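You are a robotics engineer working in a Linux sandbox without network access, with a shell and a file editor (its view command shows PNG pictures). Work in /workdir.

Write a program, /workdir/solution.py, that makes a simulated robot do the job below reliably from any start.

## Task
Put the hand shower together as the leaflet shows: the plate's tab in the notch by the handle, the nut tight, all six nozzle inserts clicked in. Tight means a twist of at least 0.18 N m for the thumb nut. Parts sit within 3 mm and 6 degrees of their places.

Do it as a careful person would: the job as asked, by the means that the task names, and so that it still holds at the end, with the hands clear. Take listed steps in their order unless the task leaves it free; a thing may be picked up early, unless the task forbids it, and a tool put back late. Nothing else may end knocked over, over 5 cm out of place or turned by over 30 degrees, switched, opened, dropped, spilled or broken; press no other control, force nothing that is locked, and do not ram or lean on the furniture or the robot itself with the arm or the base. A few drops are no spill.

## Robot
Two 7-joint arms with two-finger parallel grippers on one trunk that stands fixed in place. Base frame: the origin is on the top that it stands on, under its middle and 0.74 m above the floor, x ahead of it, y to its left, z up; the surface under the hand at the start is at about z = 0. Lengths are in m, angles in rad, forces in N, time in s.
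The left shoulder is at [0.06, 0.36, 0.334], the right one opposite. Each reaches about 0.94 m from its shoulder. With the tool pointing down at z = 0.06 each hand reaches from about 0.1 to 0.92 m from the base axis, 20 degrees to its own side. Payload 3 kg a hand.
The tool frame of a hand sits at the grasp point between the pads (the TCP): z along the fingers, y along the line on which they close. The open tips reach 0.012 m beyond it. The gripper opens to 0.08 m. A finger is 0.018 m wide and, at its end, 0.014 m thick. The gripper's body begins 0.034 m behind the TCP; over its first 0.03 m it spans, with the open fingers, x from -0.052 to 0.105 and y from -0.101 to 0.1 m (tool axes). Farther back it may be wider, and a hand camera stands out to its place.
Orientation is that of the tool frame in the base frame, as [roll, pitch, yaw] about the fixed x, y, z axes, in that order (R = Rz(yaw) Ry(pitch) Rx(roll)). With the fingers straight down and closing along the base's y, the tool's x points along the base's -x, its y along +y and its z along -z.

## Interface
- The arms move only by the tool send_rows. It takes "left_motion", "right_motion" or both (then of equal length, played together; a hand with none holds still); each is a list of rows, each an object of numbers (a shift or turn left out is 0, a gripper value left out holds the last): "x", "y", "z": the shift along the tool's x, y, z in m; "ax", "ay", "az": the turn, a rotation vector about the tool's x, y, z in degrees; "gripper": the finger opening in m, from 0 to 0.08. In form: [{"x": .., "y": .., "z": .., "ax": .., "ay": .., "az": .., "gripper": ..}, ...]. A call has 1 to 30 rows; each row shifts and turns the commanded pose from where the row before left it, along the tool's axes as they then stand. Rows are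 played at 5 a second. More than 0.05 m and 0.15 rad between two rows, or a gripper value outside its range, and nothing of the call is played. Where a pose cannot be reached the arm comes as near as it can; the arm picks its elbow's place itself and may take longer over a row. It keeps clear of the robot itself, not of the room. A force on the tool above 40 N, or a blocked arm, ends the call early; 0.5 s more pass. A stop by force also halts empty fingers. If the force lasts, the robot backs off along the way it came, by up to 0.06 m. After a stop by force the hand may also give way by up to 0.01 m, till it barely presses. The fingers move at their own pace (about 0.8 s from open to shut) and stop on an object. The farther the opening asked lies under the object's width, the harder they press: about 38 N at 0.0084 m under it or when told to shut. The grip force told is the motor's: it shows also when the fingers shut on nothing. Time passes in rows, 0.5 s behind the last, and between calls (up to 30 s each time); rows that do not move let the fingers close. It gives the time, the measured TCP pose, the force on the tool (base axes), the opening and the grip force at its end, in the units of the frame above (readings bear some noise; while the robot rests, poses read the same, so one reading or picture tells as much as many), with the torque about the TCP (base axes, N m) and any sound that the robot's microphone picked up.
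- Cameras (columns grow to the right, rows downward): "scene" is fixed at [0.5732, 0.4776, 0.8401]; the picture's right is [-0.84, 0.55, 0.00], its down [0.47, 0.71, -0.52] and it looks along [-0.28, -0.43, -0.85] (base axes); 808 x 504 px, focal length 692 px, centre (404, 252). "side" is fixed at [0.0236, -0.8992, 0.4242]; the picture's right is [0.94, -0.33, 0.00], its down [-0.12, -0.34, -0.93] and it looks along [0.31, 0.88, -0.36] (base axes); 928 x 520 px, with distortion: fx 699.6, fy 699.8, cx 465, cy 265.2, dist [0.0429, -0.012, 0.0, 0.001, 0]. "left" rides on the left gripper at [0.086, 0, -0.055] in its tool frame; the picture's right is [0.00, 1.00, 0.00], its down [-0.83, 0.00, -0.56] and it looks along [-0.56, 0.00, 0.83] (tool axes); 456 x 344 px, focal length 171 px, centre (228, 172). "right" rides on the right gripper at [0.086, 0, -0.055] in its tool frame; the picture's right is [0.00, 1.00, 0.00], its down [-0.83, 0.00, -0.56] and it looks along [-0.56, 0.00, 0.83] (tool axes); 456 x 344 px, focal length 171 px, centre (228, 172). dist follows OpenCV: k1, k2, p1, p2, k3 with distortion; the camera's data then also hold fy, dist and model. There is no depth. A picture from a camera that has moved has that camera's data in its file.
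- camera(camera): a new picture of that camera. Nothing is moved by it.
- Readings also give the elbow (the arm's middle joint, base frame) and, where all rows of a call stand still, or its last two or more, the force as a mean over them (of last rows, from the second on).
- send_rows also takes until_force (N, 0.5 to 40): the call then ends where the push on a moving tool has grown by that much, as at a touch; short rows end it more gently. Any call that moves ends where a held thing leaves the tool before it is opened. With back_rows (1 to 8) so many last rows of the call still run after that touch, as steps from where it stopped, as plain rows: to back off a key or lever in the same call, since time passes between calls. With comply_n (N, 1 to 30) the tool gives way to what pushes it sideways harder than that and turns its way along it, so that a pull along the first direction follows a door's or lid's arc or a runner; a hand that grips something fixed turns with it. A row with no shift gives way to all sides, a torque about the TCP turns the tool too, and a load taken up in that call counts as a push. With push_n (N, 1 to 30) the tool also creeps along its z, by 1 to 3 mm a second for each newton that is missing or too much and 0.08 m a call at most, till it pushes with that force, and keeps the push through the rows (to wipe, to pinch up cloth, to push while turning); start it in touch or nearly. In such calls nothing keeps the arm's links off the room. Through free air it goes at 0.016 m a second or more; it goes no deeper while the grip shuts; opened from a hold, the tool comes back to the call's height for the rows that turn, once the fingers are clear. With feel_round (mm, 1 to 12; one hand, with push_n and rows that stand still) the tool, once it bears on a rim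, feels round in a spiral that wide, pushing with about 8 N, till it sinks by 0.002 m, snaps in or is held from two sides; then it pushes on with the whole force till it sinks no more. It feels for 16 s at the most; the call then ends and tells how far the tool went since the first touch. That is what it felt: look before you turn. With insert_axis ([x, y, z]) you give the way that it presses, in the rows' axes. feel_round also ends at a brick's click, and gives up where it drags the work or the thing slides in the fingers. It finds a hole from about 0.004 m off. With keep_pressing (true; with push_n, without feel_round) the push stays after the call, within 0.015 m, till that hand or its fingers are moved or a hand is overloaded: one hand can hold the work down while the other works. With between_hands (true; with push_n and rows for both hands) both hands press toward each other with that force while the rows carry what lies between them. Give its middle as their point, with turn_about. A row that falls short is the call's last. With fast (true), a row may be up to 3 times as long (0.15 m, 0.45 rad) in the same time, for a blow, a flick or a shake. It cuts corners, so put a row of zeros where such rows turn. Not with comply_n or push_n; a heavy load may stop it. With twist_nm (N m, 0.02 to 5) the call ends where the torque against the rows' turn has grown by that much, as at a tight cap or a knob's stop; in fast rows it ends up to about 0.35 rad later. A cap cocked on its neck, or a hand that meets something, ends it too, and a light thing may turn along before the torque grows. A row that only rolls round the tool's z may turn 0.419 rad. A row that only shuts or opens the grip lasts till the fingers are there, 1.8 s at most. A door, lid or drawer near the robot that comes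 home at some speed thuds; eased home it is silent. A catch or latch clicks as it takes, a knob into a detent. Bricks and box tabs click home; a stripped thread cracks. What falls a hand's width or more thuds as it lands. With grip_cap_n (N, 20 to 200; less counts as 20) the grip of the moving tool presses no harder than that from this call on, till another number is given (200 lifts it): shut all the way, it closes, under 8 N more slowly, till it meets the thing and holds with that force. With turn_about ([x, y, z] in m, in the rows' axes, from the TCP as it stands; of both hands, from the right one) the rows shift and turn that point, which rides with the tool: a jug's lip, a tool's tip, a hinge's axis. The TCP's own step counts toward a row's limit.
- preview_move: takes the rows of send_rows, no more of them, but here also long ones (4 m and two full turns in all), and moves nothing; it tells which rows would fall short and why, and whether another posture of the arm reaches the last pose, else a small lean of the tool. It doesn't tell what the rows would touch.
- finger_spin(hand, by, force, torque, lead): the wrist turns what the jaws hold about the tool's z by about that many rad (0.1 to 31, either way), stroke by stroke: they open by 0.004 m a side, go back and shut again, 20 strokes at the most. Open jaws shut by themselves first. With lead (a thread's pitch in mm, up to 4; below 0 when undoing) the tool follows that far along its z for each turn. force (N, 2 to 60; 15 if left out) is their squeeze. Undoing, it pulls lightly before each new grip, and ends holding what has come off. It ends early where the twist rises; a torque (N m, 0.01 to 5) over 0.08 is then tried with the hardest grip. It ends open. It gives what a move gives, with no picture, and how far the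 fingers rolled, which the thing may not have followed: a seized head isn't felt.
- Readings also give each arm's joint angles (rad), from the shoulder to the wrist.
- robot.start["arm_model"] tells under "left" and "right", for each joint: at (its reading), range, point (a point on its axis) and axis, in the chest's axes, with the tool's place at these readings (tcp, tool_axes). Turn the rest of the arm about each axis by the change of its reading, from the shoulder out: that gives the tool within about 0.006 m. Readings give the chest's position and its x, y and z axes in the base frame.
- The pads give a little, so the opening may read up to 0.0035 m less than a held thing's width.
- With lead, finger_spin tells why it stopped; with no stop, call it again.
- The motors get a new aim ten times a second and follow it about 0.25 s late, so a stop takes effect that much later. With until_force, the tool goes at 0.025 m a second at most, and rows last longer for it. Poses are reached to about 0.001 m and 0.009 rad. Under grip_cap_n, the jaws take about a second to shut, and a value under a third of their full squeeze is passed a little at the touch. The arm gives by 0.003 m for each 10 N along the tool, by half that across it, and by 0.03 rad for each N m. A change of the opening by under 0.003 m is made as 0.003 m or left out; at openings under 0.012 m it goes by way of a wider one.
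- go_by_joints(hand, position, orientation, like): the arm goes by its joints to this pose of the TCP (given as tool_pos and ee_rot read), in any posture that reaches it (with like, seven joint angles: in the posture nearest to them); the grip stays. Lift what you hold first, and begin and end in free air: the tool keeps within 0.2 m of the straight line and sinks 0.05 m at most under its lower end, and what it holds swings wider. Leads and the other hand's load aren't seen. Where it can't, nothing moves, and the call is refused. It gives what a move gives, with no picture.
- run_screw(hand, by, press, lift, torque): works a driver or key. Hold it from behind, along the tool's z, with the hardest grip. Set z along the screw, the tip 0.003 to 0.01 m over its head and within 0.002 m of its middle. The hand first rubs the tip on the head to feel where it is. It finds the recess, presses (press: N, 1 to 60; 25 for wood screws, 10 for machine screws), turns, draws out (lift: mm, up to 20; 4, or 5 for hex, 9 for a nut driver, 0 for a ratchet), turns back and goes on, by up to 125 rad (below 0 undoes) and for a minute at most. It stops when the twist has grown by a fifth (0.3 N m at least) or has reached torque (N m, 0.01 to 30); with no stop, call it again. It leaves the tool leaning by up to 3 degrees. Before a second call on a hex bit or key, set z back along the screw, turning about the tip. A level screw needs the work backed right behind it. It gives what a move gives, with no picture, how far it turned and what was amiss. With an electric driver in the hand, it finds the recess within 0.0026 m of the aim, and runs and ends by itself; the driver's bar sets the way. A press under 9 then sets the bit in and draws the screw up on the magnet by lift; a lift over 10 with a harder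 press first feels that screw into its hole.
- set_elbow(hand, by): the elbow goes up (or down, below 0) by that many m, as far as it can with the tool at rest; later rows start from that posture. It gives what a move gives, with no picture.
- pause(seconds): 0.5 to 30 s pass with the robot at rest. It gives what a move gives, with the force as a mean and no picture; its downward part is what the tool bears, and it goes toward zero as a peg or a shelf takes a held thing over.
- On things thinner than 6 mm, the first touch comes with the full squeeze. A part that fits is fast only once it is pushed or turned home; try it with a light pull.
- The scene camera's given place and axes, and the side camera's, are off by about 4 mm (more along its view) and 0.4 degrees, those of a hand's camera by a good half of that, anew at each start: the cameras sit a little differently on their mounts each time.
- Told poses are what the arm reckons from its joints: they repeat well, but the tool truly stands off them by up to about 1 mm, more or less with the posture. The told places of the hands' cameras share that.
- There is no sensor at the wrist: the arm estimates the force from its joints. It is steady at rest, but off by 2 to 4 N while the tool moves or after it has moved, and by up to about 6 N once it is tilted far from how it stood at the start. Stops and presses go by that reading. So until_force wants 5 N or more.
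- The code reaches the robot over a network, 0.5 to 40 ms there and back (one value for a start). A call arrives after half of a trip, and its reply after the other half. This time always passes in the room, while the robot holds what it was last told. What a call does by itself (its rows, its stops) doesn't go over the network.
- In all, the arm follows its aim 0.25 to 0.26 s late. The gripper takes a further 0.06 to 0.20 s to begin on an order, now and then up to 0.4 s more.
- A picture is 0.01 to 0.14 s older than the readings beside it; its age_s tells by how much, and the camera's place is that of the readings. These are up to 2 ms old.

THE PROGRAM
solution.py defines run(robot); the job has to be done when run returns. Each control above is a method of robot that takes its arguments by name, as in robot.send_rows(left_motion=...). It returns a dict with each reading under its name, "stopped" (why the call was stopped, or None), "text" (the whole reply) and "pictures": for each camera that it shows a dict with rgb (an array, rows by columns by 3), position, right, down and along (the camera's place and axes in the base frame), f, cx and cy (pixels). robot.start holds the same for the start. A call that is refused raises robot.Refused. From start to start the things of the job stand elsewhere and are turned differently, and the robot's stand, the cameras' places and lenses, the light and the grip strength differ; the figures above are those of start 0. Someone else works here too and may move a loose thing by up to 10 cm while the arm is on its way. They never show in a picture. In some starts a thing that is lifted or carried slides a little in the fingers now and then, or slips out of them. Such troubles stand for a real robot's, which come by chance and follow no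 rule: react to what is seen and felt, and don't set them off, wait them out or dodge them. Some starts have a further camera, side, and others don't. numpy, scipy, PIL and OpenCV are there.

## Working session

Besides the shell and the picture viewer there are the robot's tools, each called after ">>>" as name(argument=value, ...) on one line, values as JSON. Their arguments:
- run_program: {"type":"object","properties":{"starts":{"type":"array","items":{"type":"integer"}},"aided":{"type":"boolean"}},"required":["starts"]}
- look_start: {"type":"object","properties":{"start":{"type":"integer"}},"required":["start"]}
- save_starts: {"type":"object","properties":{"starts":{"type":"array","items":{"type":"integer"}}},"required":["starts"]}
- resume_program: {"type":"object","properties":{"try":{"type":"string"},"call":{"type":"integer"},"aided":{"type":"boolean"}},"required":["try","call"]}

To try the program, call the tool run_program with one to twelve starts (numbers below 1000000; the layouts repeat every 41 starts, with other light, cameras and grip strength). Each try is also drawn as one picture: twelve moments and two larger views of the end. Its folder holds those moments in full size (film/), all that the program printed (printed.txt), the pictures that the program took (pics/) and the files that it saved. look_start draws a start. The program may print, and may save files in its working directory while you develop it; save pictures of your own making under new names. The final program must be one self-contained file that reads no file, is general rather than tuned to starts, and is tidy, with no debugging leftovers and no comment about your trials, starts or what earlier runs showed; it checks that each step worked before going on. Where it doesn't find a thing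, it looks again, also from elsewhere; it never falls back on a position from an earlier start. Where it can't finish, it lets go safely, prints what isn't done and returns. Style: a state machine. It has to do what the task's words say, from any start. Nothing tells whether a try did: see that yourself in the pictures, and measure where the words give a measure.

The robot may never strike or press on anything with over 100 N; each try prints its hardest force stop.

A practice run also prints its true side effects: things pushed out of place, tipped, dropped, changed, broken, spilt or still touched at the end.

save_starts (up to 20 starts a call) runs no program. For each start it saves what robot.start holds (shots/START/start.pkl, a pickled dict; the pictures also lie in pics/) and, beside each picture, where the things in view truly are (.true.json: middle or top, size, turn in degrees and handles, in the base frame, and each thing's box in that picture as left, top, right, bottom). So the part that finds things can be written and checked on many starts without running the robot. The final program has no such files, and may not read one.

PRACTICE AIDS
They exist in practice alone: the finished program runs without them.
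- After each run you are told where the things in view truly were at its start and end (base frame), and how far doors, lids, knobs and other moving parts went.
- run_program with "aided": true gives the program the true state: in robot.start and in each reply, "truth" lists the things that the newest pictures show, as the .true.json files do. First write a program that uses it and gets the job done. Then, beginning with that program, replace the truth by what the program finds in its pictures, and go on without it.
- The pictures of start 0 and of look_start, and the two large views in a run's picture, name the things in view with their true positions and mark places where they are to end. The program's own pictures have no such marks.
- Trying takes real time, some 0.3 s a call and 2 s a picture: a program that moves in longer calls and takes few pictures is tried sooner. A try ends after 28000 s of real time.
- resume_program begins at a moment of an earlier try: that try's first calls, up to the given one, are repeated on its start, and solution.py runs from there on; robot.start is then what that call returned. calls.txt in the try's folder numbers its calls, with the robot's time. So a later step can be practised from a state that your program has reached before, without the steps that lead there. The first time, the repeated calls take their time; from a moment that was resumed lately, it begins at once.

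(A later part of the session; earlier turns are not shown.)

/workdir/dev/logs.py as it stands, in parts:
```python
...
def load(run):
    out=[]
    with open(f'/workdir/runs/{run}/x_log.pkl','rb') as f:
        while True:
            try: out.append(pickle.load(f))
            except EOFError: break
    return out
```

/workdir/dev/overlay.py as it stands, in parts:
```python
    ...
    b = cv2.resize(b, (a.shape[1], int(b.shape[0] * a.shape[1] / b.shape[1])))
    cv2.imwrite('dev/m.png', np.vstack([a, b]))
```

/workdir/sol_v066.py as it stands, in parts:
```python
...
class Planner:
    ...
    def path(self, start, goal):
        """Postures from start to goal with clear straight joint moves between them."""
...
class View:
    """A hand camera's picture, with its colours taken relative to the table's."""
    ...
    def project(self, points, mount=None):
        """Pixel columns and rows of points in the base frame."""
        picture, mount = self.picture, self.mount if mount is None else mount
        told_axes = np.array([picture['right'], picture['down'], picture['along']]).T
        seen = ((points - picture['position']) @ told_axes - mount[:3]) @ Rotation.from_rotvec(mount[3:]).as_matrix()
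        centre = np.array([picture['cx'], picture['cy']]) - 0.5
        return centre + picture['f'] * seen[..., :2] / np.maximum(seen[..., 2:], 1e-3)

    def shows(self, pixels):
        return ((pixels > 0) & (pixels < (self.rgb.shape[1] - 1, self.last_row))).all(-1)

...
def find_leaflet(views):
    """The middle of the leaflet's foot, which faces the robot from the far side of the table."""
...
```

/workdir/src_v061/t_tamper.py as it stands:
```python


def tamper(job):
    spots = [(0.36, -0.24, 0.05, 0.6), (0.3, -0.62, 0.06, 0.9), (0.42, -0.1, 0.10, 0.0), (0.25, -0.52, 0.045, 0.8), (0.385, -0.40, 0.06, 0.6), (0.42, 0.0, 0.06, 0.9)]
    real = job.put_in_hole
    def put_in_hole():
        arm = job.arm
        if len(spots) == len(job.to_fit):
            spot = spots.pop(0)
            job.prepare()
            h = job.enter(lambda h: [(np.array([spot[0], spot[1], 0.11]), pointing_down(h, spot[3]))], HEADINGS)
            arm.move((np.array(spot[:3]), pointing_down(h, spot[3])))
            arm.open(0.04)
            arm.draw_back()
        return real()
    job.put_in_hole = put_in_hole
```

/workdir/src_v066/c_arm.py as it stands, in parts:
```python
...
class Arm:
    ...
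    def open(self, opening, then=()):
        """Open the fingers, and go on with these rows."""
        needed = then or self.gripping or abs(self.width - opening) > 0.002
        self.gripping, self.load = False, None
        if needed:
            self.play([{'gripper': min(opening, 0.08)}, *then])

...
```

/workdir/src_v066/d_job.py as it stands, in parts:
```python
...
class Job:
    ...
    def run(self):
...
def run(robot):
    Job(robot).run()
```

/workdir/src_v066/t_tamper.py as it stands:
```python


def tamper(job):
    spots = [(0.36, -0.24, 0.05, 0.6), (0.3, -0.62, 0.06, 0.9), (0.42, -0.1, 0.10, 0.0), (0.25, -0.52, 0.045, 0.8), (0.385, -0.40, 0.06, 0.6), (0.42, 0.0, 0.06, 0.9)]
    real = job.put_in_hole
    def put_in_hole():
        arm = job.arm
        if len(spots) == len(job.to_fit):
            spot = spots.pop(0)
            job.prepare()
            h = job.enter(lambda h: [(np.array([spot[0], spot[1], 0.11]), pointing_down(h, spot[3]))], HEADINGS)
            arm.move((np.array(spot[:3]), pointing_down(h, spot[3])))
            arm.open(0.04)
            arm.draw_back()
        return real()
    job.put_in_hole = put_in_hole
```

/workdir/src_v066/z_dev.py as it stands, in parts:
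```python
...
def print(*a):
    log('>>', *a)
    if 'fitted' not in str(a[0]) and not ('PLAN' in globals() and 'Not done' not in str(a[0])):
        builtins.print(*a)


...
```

```bash
cd /workdir; ls runs/066_start189/pics | sed -n 60,100p | tr '\n' ' '; ls runs/066_start189/film; awk 'NR>150 && NR<215' runs/066_start189/calls.txt | tr '\n' ';'; cat runs/066_start189/pics/$(ls runs/066_start189/pics | grep json | sed -n 40p)
```

```text
1026_right.png 1031_right.json 1031_right.png 1034_right.json 1034_right.png 1039_right.json 1039_right.png 1041_right.json 1041_right.png 107_left.json 107_left.png 111_left.json 111_left.png 123_left.json 123_left.png 133_left.json 133_left.png 135_left.json 135_left.png 140_left.json 140_left.png 153_right.json 153_right.png 156_right.json 156_right.png 161_right.json 161_right.png 166_right.json 166_right.png 168_right.json 168_right.png 170_right.json 170_right.png 172_right.json 172_right.png 174_right.json 174_right.png 178_right.json 178_right.png 182_right.json 182_right.png 00_0s.png
01_52s.png
02_88s.png
03_147s.png
04_209s.png
05_322s.png
06_445s.png
07_672s.png
08_790s.png
09_973s.png
10_1140s.png
11_1371s.png
151 174.0 s go_by_joints;152 176.0 s go_by_joints;153 176.0 s camera;154 178.1 s go_by_joints;155 180.2 s go_by_joints;156 182.3 s go_by_joints;157 182.3 s camera;158 186.1 s send_rows;159 188.6 s go_by_joints;160 190.6 s go_by_joints;161 192.0 s go_by_joints;162 192.0 s preview_move;163 192.0 s camera;164 193.0 s send_rows;165 193.7 s send_rows;166 195.8 s send_rows;167 197.4 s send_rows;168 199.3 s send_rows;169 200.4 s send_rows;170 203.0 s go_by_joints;171 204.3 s go_by_joints;172 206.1 s go_by_joints;173 207.4 s send_rows;174 209.4 s go_by_joints;175 209.4 s camera;176 210.8 s go_by_joints;177 210.8 s camera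;178 212.6 s go_by_joints;179 212.6 s camera;180 213.8 s go_by_joints;181 213.8 s camera;182 215.9 s go_by_joints;183 218.1 s go_by_joints;184 218.1 s camera;185 220.6 s go_by_joints;186 220.6 s camera;187 223.2 s go_by_joints;188 225.7 s go_by_joints;189 225.7 s camera;190 228.6 s go_by_joints;191 228.6 s camera;192 230.9 s go_by_joints;193 232.7 s go_by_joints;194 234.6 s go_by_joints;195 236.4 s go_by_joints;196 236.4 s camera;197 237.9 s go_by_joints;198 239.5 s go_by_joints;199 239.5 s camera;200 243.7 s go_by_joints;201 243.7 s camera;202 245.7 s go_by_joints;203 247.5 s go_by_joints;204 247.5 s camera;205 249.8 s go_by_joints;206 249.8 s camera;207 251.8 s go_by_joints;208 253.8 s go_by_joints;209 255.7 s go_by_joints;210 257.7 s go_by_joints;211 257.7 s camera;212 259.4 s go_by_joints;213 261.2 s go_by_joints;214 261.2 s camera;{"position": [0.29, -0.2399, 0.1942], "right": [-0.5038, -0.8639, 0.0035], "down": [-0.7126, 0.418, 0.5636], "along": [-0.4884, 0.2814, -0.826], "f": 171.3, "cx": 228.0, "cy": 172.0, "age_s": 0.094}
```

```bash
cd /workdir; cat > dev/mosaic.py <<'E'
# mosaic.py run...  -> dev/m.png: top-down median of the hand pictures
import sys,glob,json,numpy as np,cv2
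def mosaic(run,res=0.004):
    xs=np.arange(0.9,-0.25,-res); ys=np.arange(0.9,-1.3,-res)
    P=np.stack(np.meshgrid(xs,ys,[0],indexing='ij'),-1)[:,:,0]
    green=np.zeros(P.shape[:2]);n=np.zeros(P.shape[:2]);best=np.full(P.shape[:2],9.);img=np.zeros(P.shape[:2]+(3,),np.uint8)
    for f in sorted(glob.glob(f'runs/{run}/pics/*_left.json')+glob.glob(f'runs/{run}/pics/*_right.json')):
        c=json.load(open(f));im=cv2.imread(f[:-4]+'png')
        s=(P-c['position'])@np.array([c['right'],c['down'],c['along']]).T
        z=np.maximum(s[...,2],1e-3);u=c['cx']+c['f']*s[...,0]/z;v=c['cy']+c['f']*s[...,1]/z
        ok=(u>0)&(u<455)&(v>0)&(v<205)
        w=cv2.remap(im,u.astype('f4'),v.astype('f4'),cv2.INTER_LINEAR)
        d=np.linalg.norm(P-c['position'],axis=-1)/c['position'][2]
        m=ok&(d<best);img[m]=w[m];best[m]=d[m]
    for x in np.arange(-.2,.9,.1): r=int((0.9-x)/res); cv2.line(img,(0,r),(6,r),(0,255,255)); cv2.putText(img,f'{x:.1f}',(8,r+4),0,.3,(0,255,255))
    for y in np.arange(-1.2,.9,.2): r=int((0.9-y)/res); cv2.line(img,(r,0),(r,6),(0,255,255)); cv2.putText(img,f'{y:.1f}',(r-8,16),0,.3,(0,255,255))
    return img
ims=[mosaic(r) for r in sys.argv[1:]]
if len(ims)%2: ims.append(ims[0]*0)
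cv2.imwrite('dev/m.png',np.vstack([np.hstack(ims[i:i+2]) for i in range(0,len(ims),2)]))
E
python3 dev/mosaic.py 066_start189 066_start195 066_start191 066_start193 066_start194 066_start196
```

```text
(no output)
```

View /workdir/dev/m.png

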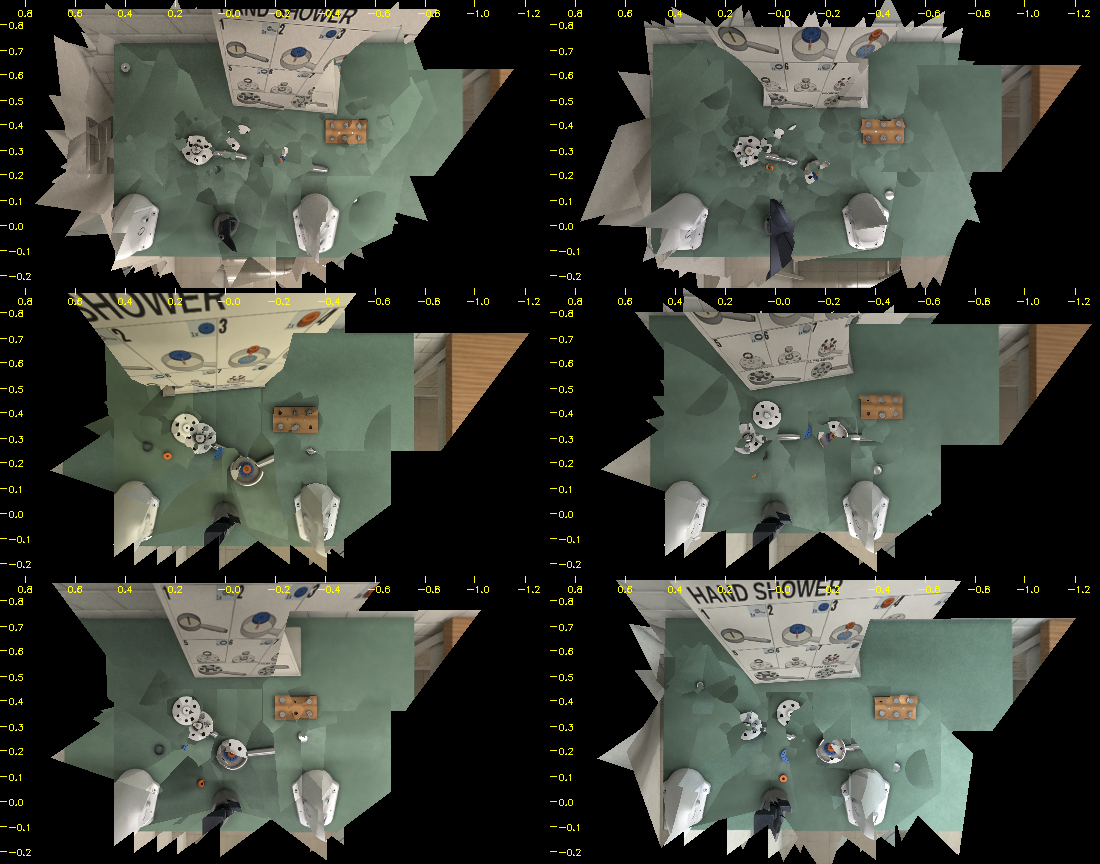

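```bash
cd /workdir; cat > dev/far.py <<'E'
import sys,glob,json,numpy as np,cv2,os,re
sys.path.insert(0,'/workdir')
import sol_v066 as S
from multiprocessing import Pool
def one(run):
    res=0.004
    xs=np.arange(-0.25,0.95,res); ys=np.arange(-1.2,0.9,res)
    P=np.stack(np.meshgrid(xs,ys,[0],indexing='ij'),-1)[:,:,0]
    g=np.zeros(P.shape[:2]);views=[]
    fs=sorted(glob.glob(f'{run}/pics/*_left.json')+glob.glob(f'{run}/pics/*_right.json'),key=lambda f:int(os.path.basename(f).split('_')[0]))
    for f in fs[:45]:
        c=json.load(open(f));c={k:np.array(v) for k,v in c.items()};c['rgb']=cv2.imread(f[:-4]+'png')[...,::-1]
        if c['position'][2]<0.2: continue
        v=S.View(c,np.zeros(6));px=v.project(P).astype('f4');ok=v.shows(px)
        if len(views)<6 and 'left' in f: views.append(v)
        t=cv2.remap(cv2.erode(v.looks['table'],np.ones((3,3))),px[...,0],px[...,1],cv2.INTER_LINEAR)
        g+=ok&(t>.9)
    m=cv2.morphologyEx((g>0).astype('u1'),cv2.MORPH_OPEN,np.ones((7,7)))
    n,lab=cv2.connectedComponents(m);m=lab==np.bincount(lab[lab>0]).argmax()
    X=xs[np.where(m.sum(1)>12)[0]];Y=ys[np.where(m.sum(0)>12)[0]]
    leaf=S.find_leaflet(views)
    return int(run.split('start')[1])%41,X.min(),X.max(),Y.min(),Y.max(),leaf and leaf.point[0],leaf and np.degrees(leaf.yaw)
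runs={}
for r in sorted(glob.glob('runs/052_*')+glob.glob('runs/06[126]_*')): runs[int(r.split('start')[1])%41]=r
with Pool(4) as p:
    for r in sorted(p.map(one,runs.values())): print(r[0],*[f'{x:.3f}' if x is not None else x for x in r[1:]], f'{r[2]-(r[5] or 0):.3f}')
E
nproc; time python3 dev/far.py
```

```text
2
0 -0.118 0.730 -0.744 0.640 0.460 5.730 0.270
1 -0.114 0.730 -0.944 0.440 0.468 -5.730 0.262
2 -0.122 0.730 -0.840 0.548 0.500 -2.865 0.230
3 -0.118 0.730 -0.940 0.444 0.492 0.000 0.238
4 -0.122 0.726 -0.940 0.444 0.500 -2.865 0.226
5 -0.110 0.726 -0.896 0.484 0.492 -2.865 0.234
6 -0.114 0.730 -0.888 0.488 0.468 -5.730 0.262
7 -0.126 0.738 -0.944 0.444 0.484 0.000 0.254
8 -0.070 0.774 -0.888 0.492 0.508 2.865 0.266
9 -0.126 0.730 -0.892 0.500 0.500 0.000 0.230
10 -0.114 0.730 -0.944 0.448 0.492 -2.865 0.238
11 -0.122 0.722 -0.892 0.492 0.500 5.730 0.222
12 -0.122 0.730 -0.944 0.444 0.500 -2.865 0.230
13 -0.166 0.682 -0.884 0.488 0.452 -2.865 0.230
14 -0.114 0.730 -0.940 0.444 0.468 -5.730 0.262
15 -0.114 0.730 -0.848 0.532 0.508 -2.865 0.222
16 -0.114 0.730 -0.944 0.444 0.460 0.000 0.270
17 -0.114 0.722 -0.940 0.440 0.476 2.865 0.246
18 -0.114 0.722 -0.940 0.440 0.500 5.730 0.222
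19 -0.126 0.730 -0.948 0.444 0.468 -5.730 0.262
20 -0.118 0.726 -0.840 0.540 0.476 -11.459 0.250
21 -0.114 0.894 -0.848 0.544 0.460 0.000 0.434
22 -0.126 0.734 -0.844 0.548 0.476 8.594 0.258
23 -0.066 0.774 -0.892 0.488 0.516 -5.730 0.258
24 -0.122 0.742 -0.904 0.496 0.484 11.459 0.258
25 -0.122 0.726 -0.944 0.444 0.460 -5.730 0.266
26 -0.118 0.730 -0.944 0.440 0.516 0.000 0.214
27 -0.126 0.894 -0.748 0.640 0.476 5.730 0.418
28 -0.118 0.726 -0.944 0.444 0.460 5.730 0.266
29 -0.074 0.790 -0.888 0.500 0.524 8.594 0.266
30 -0.114 0.734 -0.748 0.636 0.492 0.000 0.242
31 -0.110 0.722 -0.900 0.472 0.468 0.000 0.254
32 -0.110 0.726 -0.944 0.444 0.484 2.865 0.242
33 -0.118 0.730 -0.948 0.444 0.492 2.865 0.238
34 -0.122 0.726 -0.896 0.492 0.460 2.865 0.266
35 -0.118 0.734 -0.948 0.448 0.468 5.730 0.266
38 -0.114 0.726 -0.892 0.488 0.452 -2.865 0.274
40 -0.162 0.674 -0.888 0.488 0.444 -2.865 0.230
real	0m28.644s
user	0m50.987s
sys	0m3.146s
```

```bash
cd /workdir; grep -H "LIE [0-9].* thing" runs/05[3-9]*/x_dev.txt runs/06*/x_dev.txt | sed 's/runs\///; s/\/x_dev.txt: *LIE//; s/thing reach//' | awk '{ if ($5>0.66) print }' | sort -k5,5 | cut -c1-150 | awk 'NR%2==0' | head -70; grep -l "drop . of thumb" runs/*/x_dev.txt | tr '\n' ' '
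```

```text
059_start39 114+4  0.03 score 0.67 at [411 235   5] tilt 0 yaw 107 | true off [56 79  1] tilt 0 from head 265
059_start5 109+4  0.075 score 0.67 at [335  73  47] tilt 90 yaw -43 | true off [-76  27  -1] tilt 0 from head 39
060_start8 160+4  0.075 score 0.67 at [259 137  46] tilt 90 yaw 139 | true off [-152  148  -29] tilt 90 from head 263
060_start8 168+4  0.03 score 0.67 at [261  73  47] tilt 90 yaw -144 | true off [-154  212  -30] tilt 90 from head 263
060_start8 261+4  0.03 score 0.67 at [248 138  37] tilt 90 yaw 145 | true off [-141  147  -20] tilt 90 from head 263
060_start8 94+4  0.03 score 0.67 at [343 136  47] tilt 90 yaw 30 | true off [-235  149  -30] tilt 90 from head 262
059_start27 225+4  0.075 score 0.68 at [295 206  46] tilt 90 yaw 136 | true off [ 350  575 -780] tilt 180 from head 686
059_start27 342+4  0.075 score 0.68 at [368 136  48] tilt 90 yaw -43 | true off [ 277  645 -782] tilt 180 from head 685
059_start27 407+4  0.075 score 0.68 at [368 135  47] tilt 90 yaw -43 | true off [ 277  646 -781] tilt 180 from head 685
059_start39 118+4  0.03 score 0.68 at [316 158  47] tilt 90 yaw 77 | true off [151 156 -41] tilt 0 from head 265
059_start39 156+4  0.03 score 0.68 at [264 145  47] tilt 90 yaw 142 | true off [203 169 -41] tilt 0 from head 258
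059_start39 190+4  0.075 score 0.68 at [341 149  47] tilt 90 yaw 46 | true off [126 165 -41] tilt 0 from head 258
060_start8 130+2  0.03 score 0.68 at [-14 -52  17] tilt 90 yaw -115 | true off [121 337   0] tilt 90 from head 263
059_start27 166+3  0.03 score 0.69 at [-10  54  18] tilt 90 yaw 99 | true off [ 655  727 -752] tilt 180 from head 670
059_start27 281+4  0.075 score 0.69 at [367 134  47] tilt 90 yaw -45 | true off [ 278  647 -781] tilt 180 from head 685
059_start39 123+4  0.075 score 0.69 at [339  73  47] tilt 90 yaw -45 | true off [128 241 -41] tilt 0 from head 264
059_start39 170+4  0.075 score 0.69 at [351  89  46] tilt 90 yaw -26 | true off [116 225 -40] tilt 0 from head 259
059_start39 223+4  0.075 score 0.69 at [343  76  47] tilt 90 yaw -44 | true off [ -9 180 -41] tilt 180 from head 147
060_start8 178+4  0.075 score 0.69 at [262 140  47] tilt 90 yaw 136 | true off [-155  145  -30] tilt 90 from head 263
060_start8 67+4  0.075 score 0.69 at [337  71  46] tilt 90 yaw -45 | true off [-229  214  -29] tilt 90 from head 262
059_start27 143+4  0.075 score 0.70 at [383 166  47] tilt 88 yaw -26 | true off [ 262  615 -781] tilt 180 from head 670
059_start39 136+4  0.03 score 0.70 at [349 148  36] tilt 90 yaw 47 | true off [118 166 -30] tilt 0 from head 264
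060_start8 197+4  0.075 score 0.70 at [261 140  47] tilt 90 yaw 141 | true off [-154  145  -30] tilt 90 from head 263
059_start27 112+4  0.075 score 0.71 at [373 249   5] tilt 0 yaw -19 | true off [ 0 -1  1] tilt 0 from head 71
059_start27 204+4  0.075 score 0.71 at [380 154  46] tilt 90 yaw -21 | true off [ 265  627 -780] tilt 180 from head 685
059_start27 303+4  0.075 score 0.71 at [379 152  47] tilt 90 yaw -22 | true off [ 266  629 -781] tilt 180 from head 685
060_start3 57+4  0.03 score 0.71 at [351  99  48] tilt 90 yaw 5 | true off [-5  6 -2] tilt 0 from head 50
060_start8 90+4  0.075 score 0.71 at [253 126  47] tilt 90 yaw -204 | true off [-145  159  -30] tilt 90 from head 262
059_start27 133+4  0.03 score 0.72 at [ 401 -335   20] tilt 0 yaw -151 | true off [ 244 1116 -754] tilt 180 from head 670
059_start27 162+4  0.075 score 0.72 at [384 167  47] tilt 90 yaw -23 | true off [ 261  614 -781] tilt 180 from head 670
059_start27 204+4  0.06 score 0.72 at [350 195  49] tilt 17 yaw -89 | true off [ 295  586 -783] tilt 180 from head 685
059_start27 250+4  0.03 score 0.72 at [ 400 -337   20] tilt 0 yaw 121 | true off [ 245 1118 -754] tilt 180 from head 685
059_start27 389+4  0.03 score 0.72 at [ 401 -336   20] tilt 0 yaw 96 | true off [ 244 1117 -754] tilt 180 from head 685
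059_start27 419+4  0.03 score 0.72 at [ 348 -336   20] tilt 0 yaw -162 | true off [ 297 1117 -754] tilt 180 from head 685
060_start8 142+4  0.06 score 0.72 at [320 125  54] tilt 30 yaw -187 | true off [-213  160  -37] tilt 90 from head 263
059_start27 129+4  0.03 score 0.73 at [ 349 -335   20] tilt 0 yaw -79 | true off [ 296 1116 -754] tilt 180 from head 670
059_start27 149+4  0.03 score 0.73 at [ 349 -336   21] tilt 0 yaw 157 | true off [ 296 1117 -755] tilt 180 from head 670
059_start27 169+4  0.03 score 0.73 at [ 348 -335   21] tilt 0 yaw -176 | true off [ 297 1116 -755] tilt 180 from head 670
059_start27 229+4  0.03 score 0.73 at [ 349 -337   20] tilt 0 yaw 32 | true off [ 296 1118 -754] tilt 180 from head 686
059_start27 254+4  0.03 score 0.73 at [ 348 -336   20] tilt 0 yaw -69 | true off [ 297 1117 -754] tilt 180 from head 685
059_start27 271+4  0.03 score 0.73 at [ 400 -336   21] tilt 0 yaw -236 | true off [ 245 1117 -755] tilt 180 from head 685
059_start27 311+4  0.03 score 0.73 at [ 400 -336   20] tilt 0 yaw 99 | true off [ 245 1117 -754] tilt 180 from head 685
059_start27 329+4  0.03 score 0.73 at [ 348 -335   20] tilt 0 yaw -153 | true off [ 297 1116 -754] tilt 180 from head 685
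059_start27 342+4  0.06 score 0.73 at [344 197  49] tilt 30 yaw 190 | true off [ 301  584 -783] tilt 180 from head 685
059_start27 354+4  0.03 score 0.73 at [ 348 -336   20] tilt 0 yaw 51 | true off [ 297 1117 -754] tilt 180 from head 685
059_start27 385+4  0.06 score 0.73 at [351 193  50] tilt 30 yaw -65 | true off [ 294  588 -784] tilt 180 from head 685
059_start27 415+4  0.03 score 0.73 at [ 400 -336   20] tilt 0 yaw -27 | true off [ 245 1117 -754] tilt 180 from head 685
059_start39 199+4  0.06 score 0.73 at [315 139  49] tilt 29 yaw -48 | true off [152 175 -43] tilt 0 from head 258
060_start39 65+4  0.06 score 0.73 at [310 140  48] tilt 15 yaw -126 | true off [ 137 -135  -42] tilt 0 from head 180
060_start8 219+4  0.06 score 0.73 at [326  92  49] tilt 30 yaw 94 | true off [-219  193  -32] tilt 90 from head 263
060_start8 90+4  0.06 score 0.73 at [325 122  48] tilt 15 yaw 160 | true off [-217  163  -31] tilt 90 from head 262
059_start27 281+4  0.06 score 0.74 at [343 198  49] tilt 30 yaw -186 | true off [ 302  583 -783] tilt 180 from head 685
059_start27 363+4  0.06 score 0.74 at [361 174  50] tilt 30 yaw 126 | true off [ 284  607 -784] tilt 180 from head 684
059_start39 223+4  0.06 score 0.74 at [314 139  49] tilt 24 yaw -157 | true off [ 20 117 -43] tilt 180 from head 147
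060_start8 104+4  0.06 score 0.74 at [301 136  51] tilt 30 yaw -136 | true off [-194  149  -34] tilt 90 from head 263
060_start8 152+4  0.06 score 0.74 at [313 132  51] tilt 30 yaw -75 | true off [-206  153  -34] tilt 90 from head 263
059_start27 125+4  0.06 score 0.75 at [321 212  50] tilt 30 yaw -126 | true off [ 324  569 -784] tilt 180 from head 670
059_start39 152+4  0.06 score 0.75 at [281 128  49] tilt 30 yaw -105 | true off [186 186 -43] tilt 0 from head 258
060_start8 229+4  0.06 score 0.75 at [323 122  49] tilt 30 yaw 152 | true off [-216  163  -32] tilt 90 from head 263
060_start8 67+4  0.06 score 0.75 at [328  95  50] tilt 30 yaw 83 | true off [-220  190  -33] tilt 90 from head 262
059_start27 263+4  0.06 score 0.76 at [350 195  49] tilt 15 yaw -121 | true off [ 295  586 -783] tilt 180 from head 685
059_start27 242+4  0.06 score 0.77 at [352 193  50] tilt 30 yaw -63 | true off [ 293  588 -784] tilt 180 from head 685
060_start8 117+4  0.06 score 0.77 at [305 135  49] tilt 18 yaw -123 | true off [-198  150  -32] tilt 90 from head 263
060_start39 69+4  0.03 score 0.84 at [448   4   5] tilt 0 yaw -22 | true off [-1  1  1] tilt 0 from head 180
059_start35 123+4  0.03 score 0.85 at [399 209   5] tilt 0 yaw -38 | true off [-1  0  1] tilt 0 from head 141
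059_start35 98+4  0.03 score 0.86 at [391 164   5] tilt 0 yaw 19 | true off [-1  1  1] tilt 0 from head 108
059_start5 92+4  0.03 score 0.86 at [374 163   5] tilt 0 yaw -47 | true off [1 1 1] tilt 0 from head 95
060_start3 70+4  0.03 score 0.87 at [400 191   5] tilt 0 yaw 168 | true off [1 0 1] tilt 0 from head 134
060_start39 88+4  0.03 score 0.87 at [351 274   7] tilt 0 yaw 61 | true off [-1  0 -1] tilt 180 from head 170
059_start12 140+4  0.075 score 0.88 at [375  58   7] tilt 6 yaw -78 | true off [ 1  0 -1] tilt 180 from head 95
runs/034_start37/x_dev.txt runs/034_start38/x_dev.txt runs/036_start30/x_dev.txt runs/036_start45/x_dev.txt runs/036_start50/x_dev.txt runs/036_start78/x_dev.txt runs/037_start46/x_dev.txt runs/037_start47/x_dev.txt runs/037_start48/x_dev.txt runs/037_start49/x_dev.txt runs/038_start12/x_dev.txt runs/038_start20/x_dev.txt runs/038_start3/x_dev.txt runs/038_start46/x_dev.txt runs/038_start49/x_dev.txt runs/059_start12/x_dev.txt runs/059_start22/x_dev.txt runs/059_start27/x_dev.txt runs/059_start35/x_dev.txt runs/059_start39/x_dev.txt runs/059_start5/x_dev.txt runs/060_start12/x_dev.txt runs/060_start22/x_dev.txt runs/060_start3/x_dev.txt runs/060_start39/x_dev.txt runs/060_start8/x_dev.txt 
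```

```bash
cd /workdir; cat src/t_plan.py src/t_ins.py src/t_tamper.py | head -60; cat dev/pl.sh dev/pa.sh dev/exp.sh; python3 - <<'E'
import glob,cv2,numpy as np
fs=[f for f in sorted(glob.glob('runs/06[26]_*/film/00_0s.png'))]
ims=[cv2.resize(cv2.imread(f),(300,170)) for f in fs[:24]]
cv2.imwrite('dev/m.png',np.vstack([np.hstack(ims[i:i+4]) for i in range(0,24,4)]))
E
```

```text
PLAN, SEED, STOP = {'thumb nut': 'fnhn'}, 5, True


def run(robot):
    global JOB
    install(robot)
    JOB = job = Job(robot)
    arm = job.right
    T = robot.start['truth']
    leaf = [t for t in T if t['name'] == 'leaflet'][0]
    yaw = np.radians(leaf['yaw'] + 90)
    job.leaflet = Place(at_height(leaf['centre'], 0) - 0.09 * ray(yaw), yaw)
    job.to_fit = [INSERT] * 6
    holes = [np.array([x, y, 0.006]) for x in (0.399, 0.451) for y in (-0.375, -0.43, -0.485)]
    job.arm = job.left
    job.park()
    job.arm = arm
    def measure(point):
        reply = robot.camera(camera='right')
        p, R = arm.pose
        near = [t for t in reply['truth'] if t['name'] == INSERT.name and np.linalg.norm(np.array(t['centre']) - p) < .03]
        return [(((np.array(t['centre']) - .0085 * UP - p) @ R - point) * 1e3).round(1).tolist() + [t['tilt']] for t in near], arm.width
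    k = 0
    for rep in range(3):
        for hold in (0.0205, 0.0215, 0.0225):
            for force in (20, 40):
                k += 1
                hole = holes[k % len(holes)]
                INSERT.hold = hold
                try:
                    arm.open(0.038)
                    job.prepare()
                    route = grasp_route(INSERT, hole)
                    choice = job.enter(route, [(h, 0.0) for h in HEADINGS])
                    _, near, grasp = route(choice)
                    grasp = grasp[0] + (rep - 1) * 0.001 * grasp[1][:, 0], grasp[1]
                    arm.move(raised(grasp, 0.03), 0.0006)
                    met = arm.feel(grasp)
                    p, R = arm.pose
                    arm.shut(0.0185, force)
                    point = (hole - p) @ R
                    arm.load = INSERT; job.in_hand = Hold(point, 0, 0)
                    m0 = measure(point)
                    arm.draw_back()
                    job.look_at(np.array([0.3, 0.11, 0]), 0.15, 0.15, np.array([0, np.pi]) + k)
                    m1 = measure(point)
                    job.enter(route, [choice])
                    arm.move(raised((p, R), 0.012), 0.0004)
                    m2 = measure(point)
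                    builtins.print(hold, force, rep - 1, 'met' * met, round(p[2], 4), m0, m1, m2)
                    arm.feel(raised((p, R), -0.001), 8)
                    arm.let_go()
                except Setback as e:
                    builtins.print(hold, force, rep - 1, e)
                    holes.pop(k % len(holes))
                    arm.draw_back()


for r in "$@"; do echo "-- $r"; grep -E "LIE|####|>> (fetch|set|Not|put|pick|lift)" runs/$r/x_dev.txt | sed 's/reach 0.0/r/; s/score //;s/ at \[[^]]*\]//; s/head \[.*//; s/true off.*\] //; s/from head/h/; s/LIE grasp heading/\t@/;s/ off \[.*//;s/fetch_stray: //;s/ the face plate//;s/  */ /g' | tr '\n' ' ' | sed 's/ LIE /\n/g; s/ ####/\n####/g; s/white //g' | cut -c1-130; echo; done
cd /workdir; A=$(seq $1 2 $2); B=$(seq $(($1+1)) 2 $2)
(OMP_NUM_THREADS=1 python dev/paths.py $A > /tmp/pa.txt 2>&1 &  OMP_NUM_THREADS=1 python dev/paths.py $B > /tmp/pb.txt 2>&1; wait); cat /tmp/pa.txt /tmp/pb.txt | sort -n > /tmp/p.txt
python3 - <<'F'
import numpy as np
L=open('/tmp/p.txt').read().strip().split('\n');A=[]
for l in L:
    try:A.append([float(x) for x in l.split()[:12]])
    except ValueError:print(l[:200])
    if '[' in l:print(l[:250])
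A=np.array(A);np.set_printoptions(precision=2,suppress=True,linewidth=200)
print('      paths detours flips xmax zmax ymax ymin tilt cpu extra time')
for name,f in(('min',np.min),('med',np.median),('mean',np.mean),('max',np.max)):print(name,f(A[:,1:],axis=0))
F
#!/bin/bash
cat /workdir/dev/lib0.py /workdir/dev/kin0.py $1 > /workdir/solution.py
```

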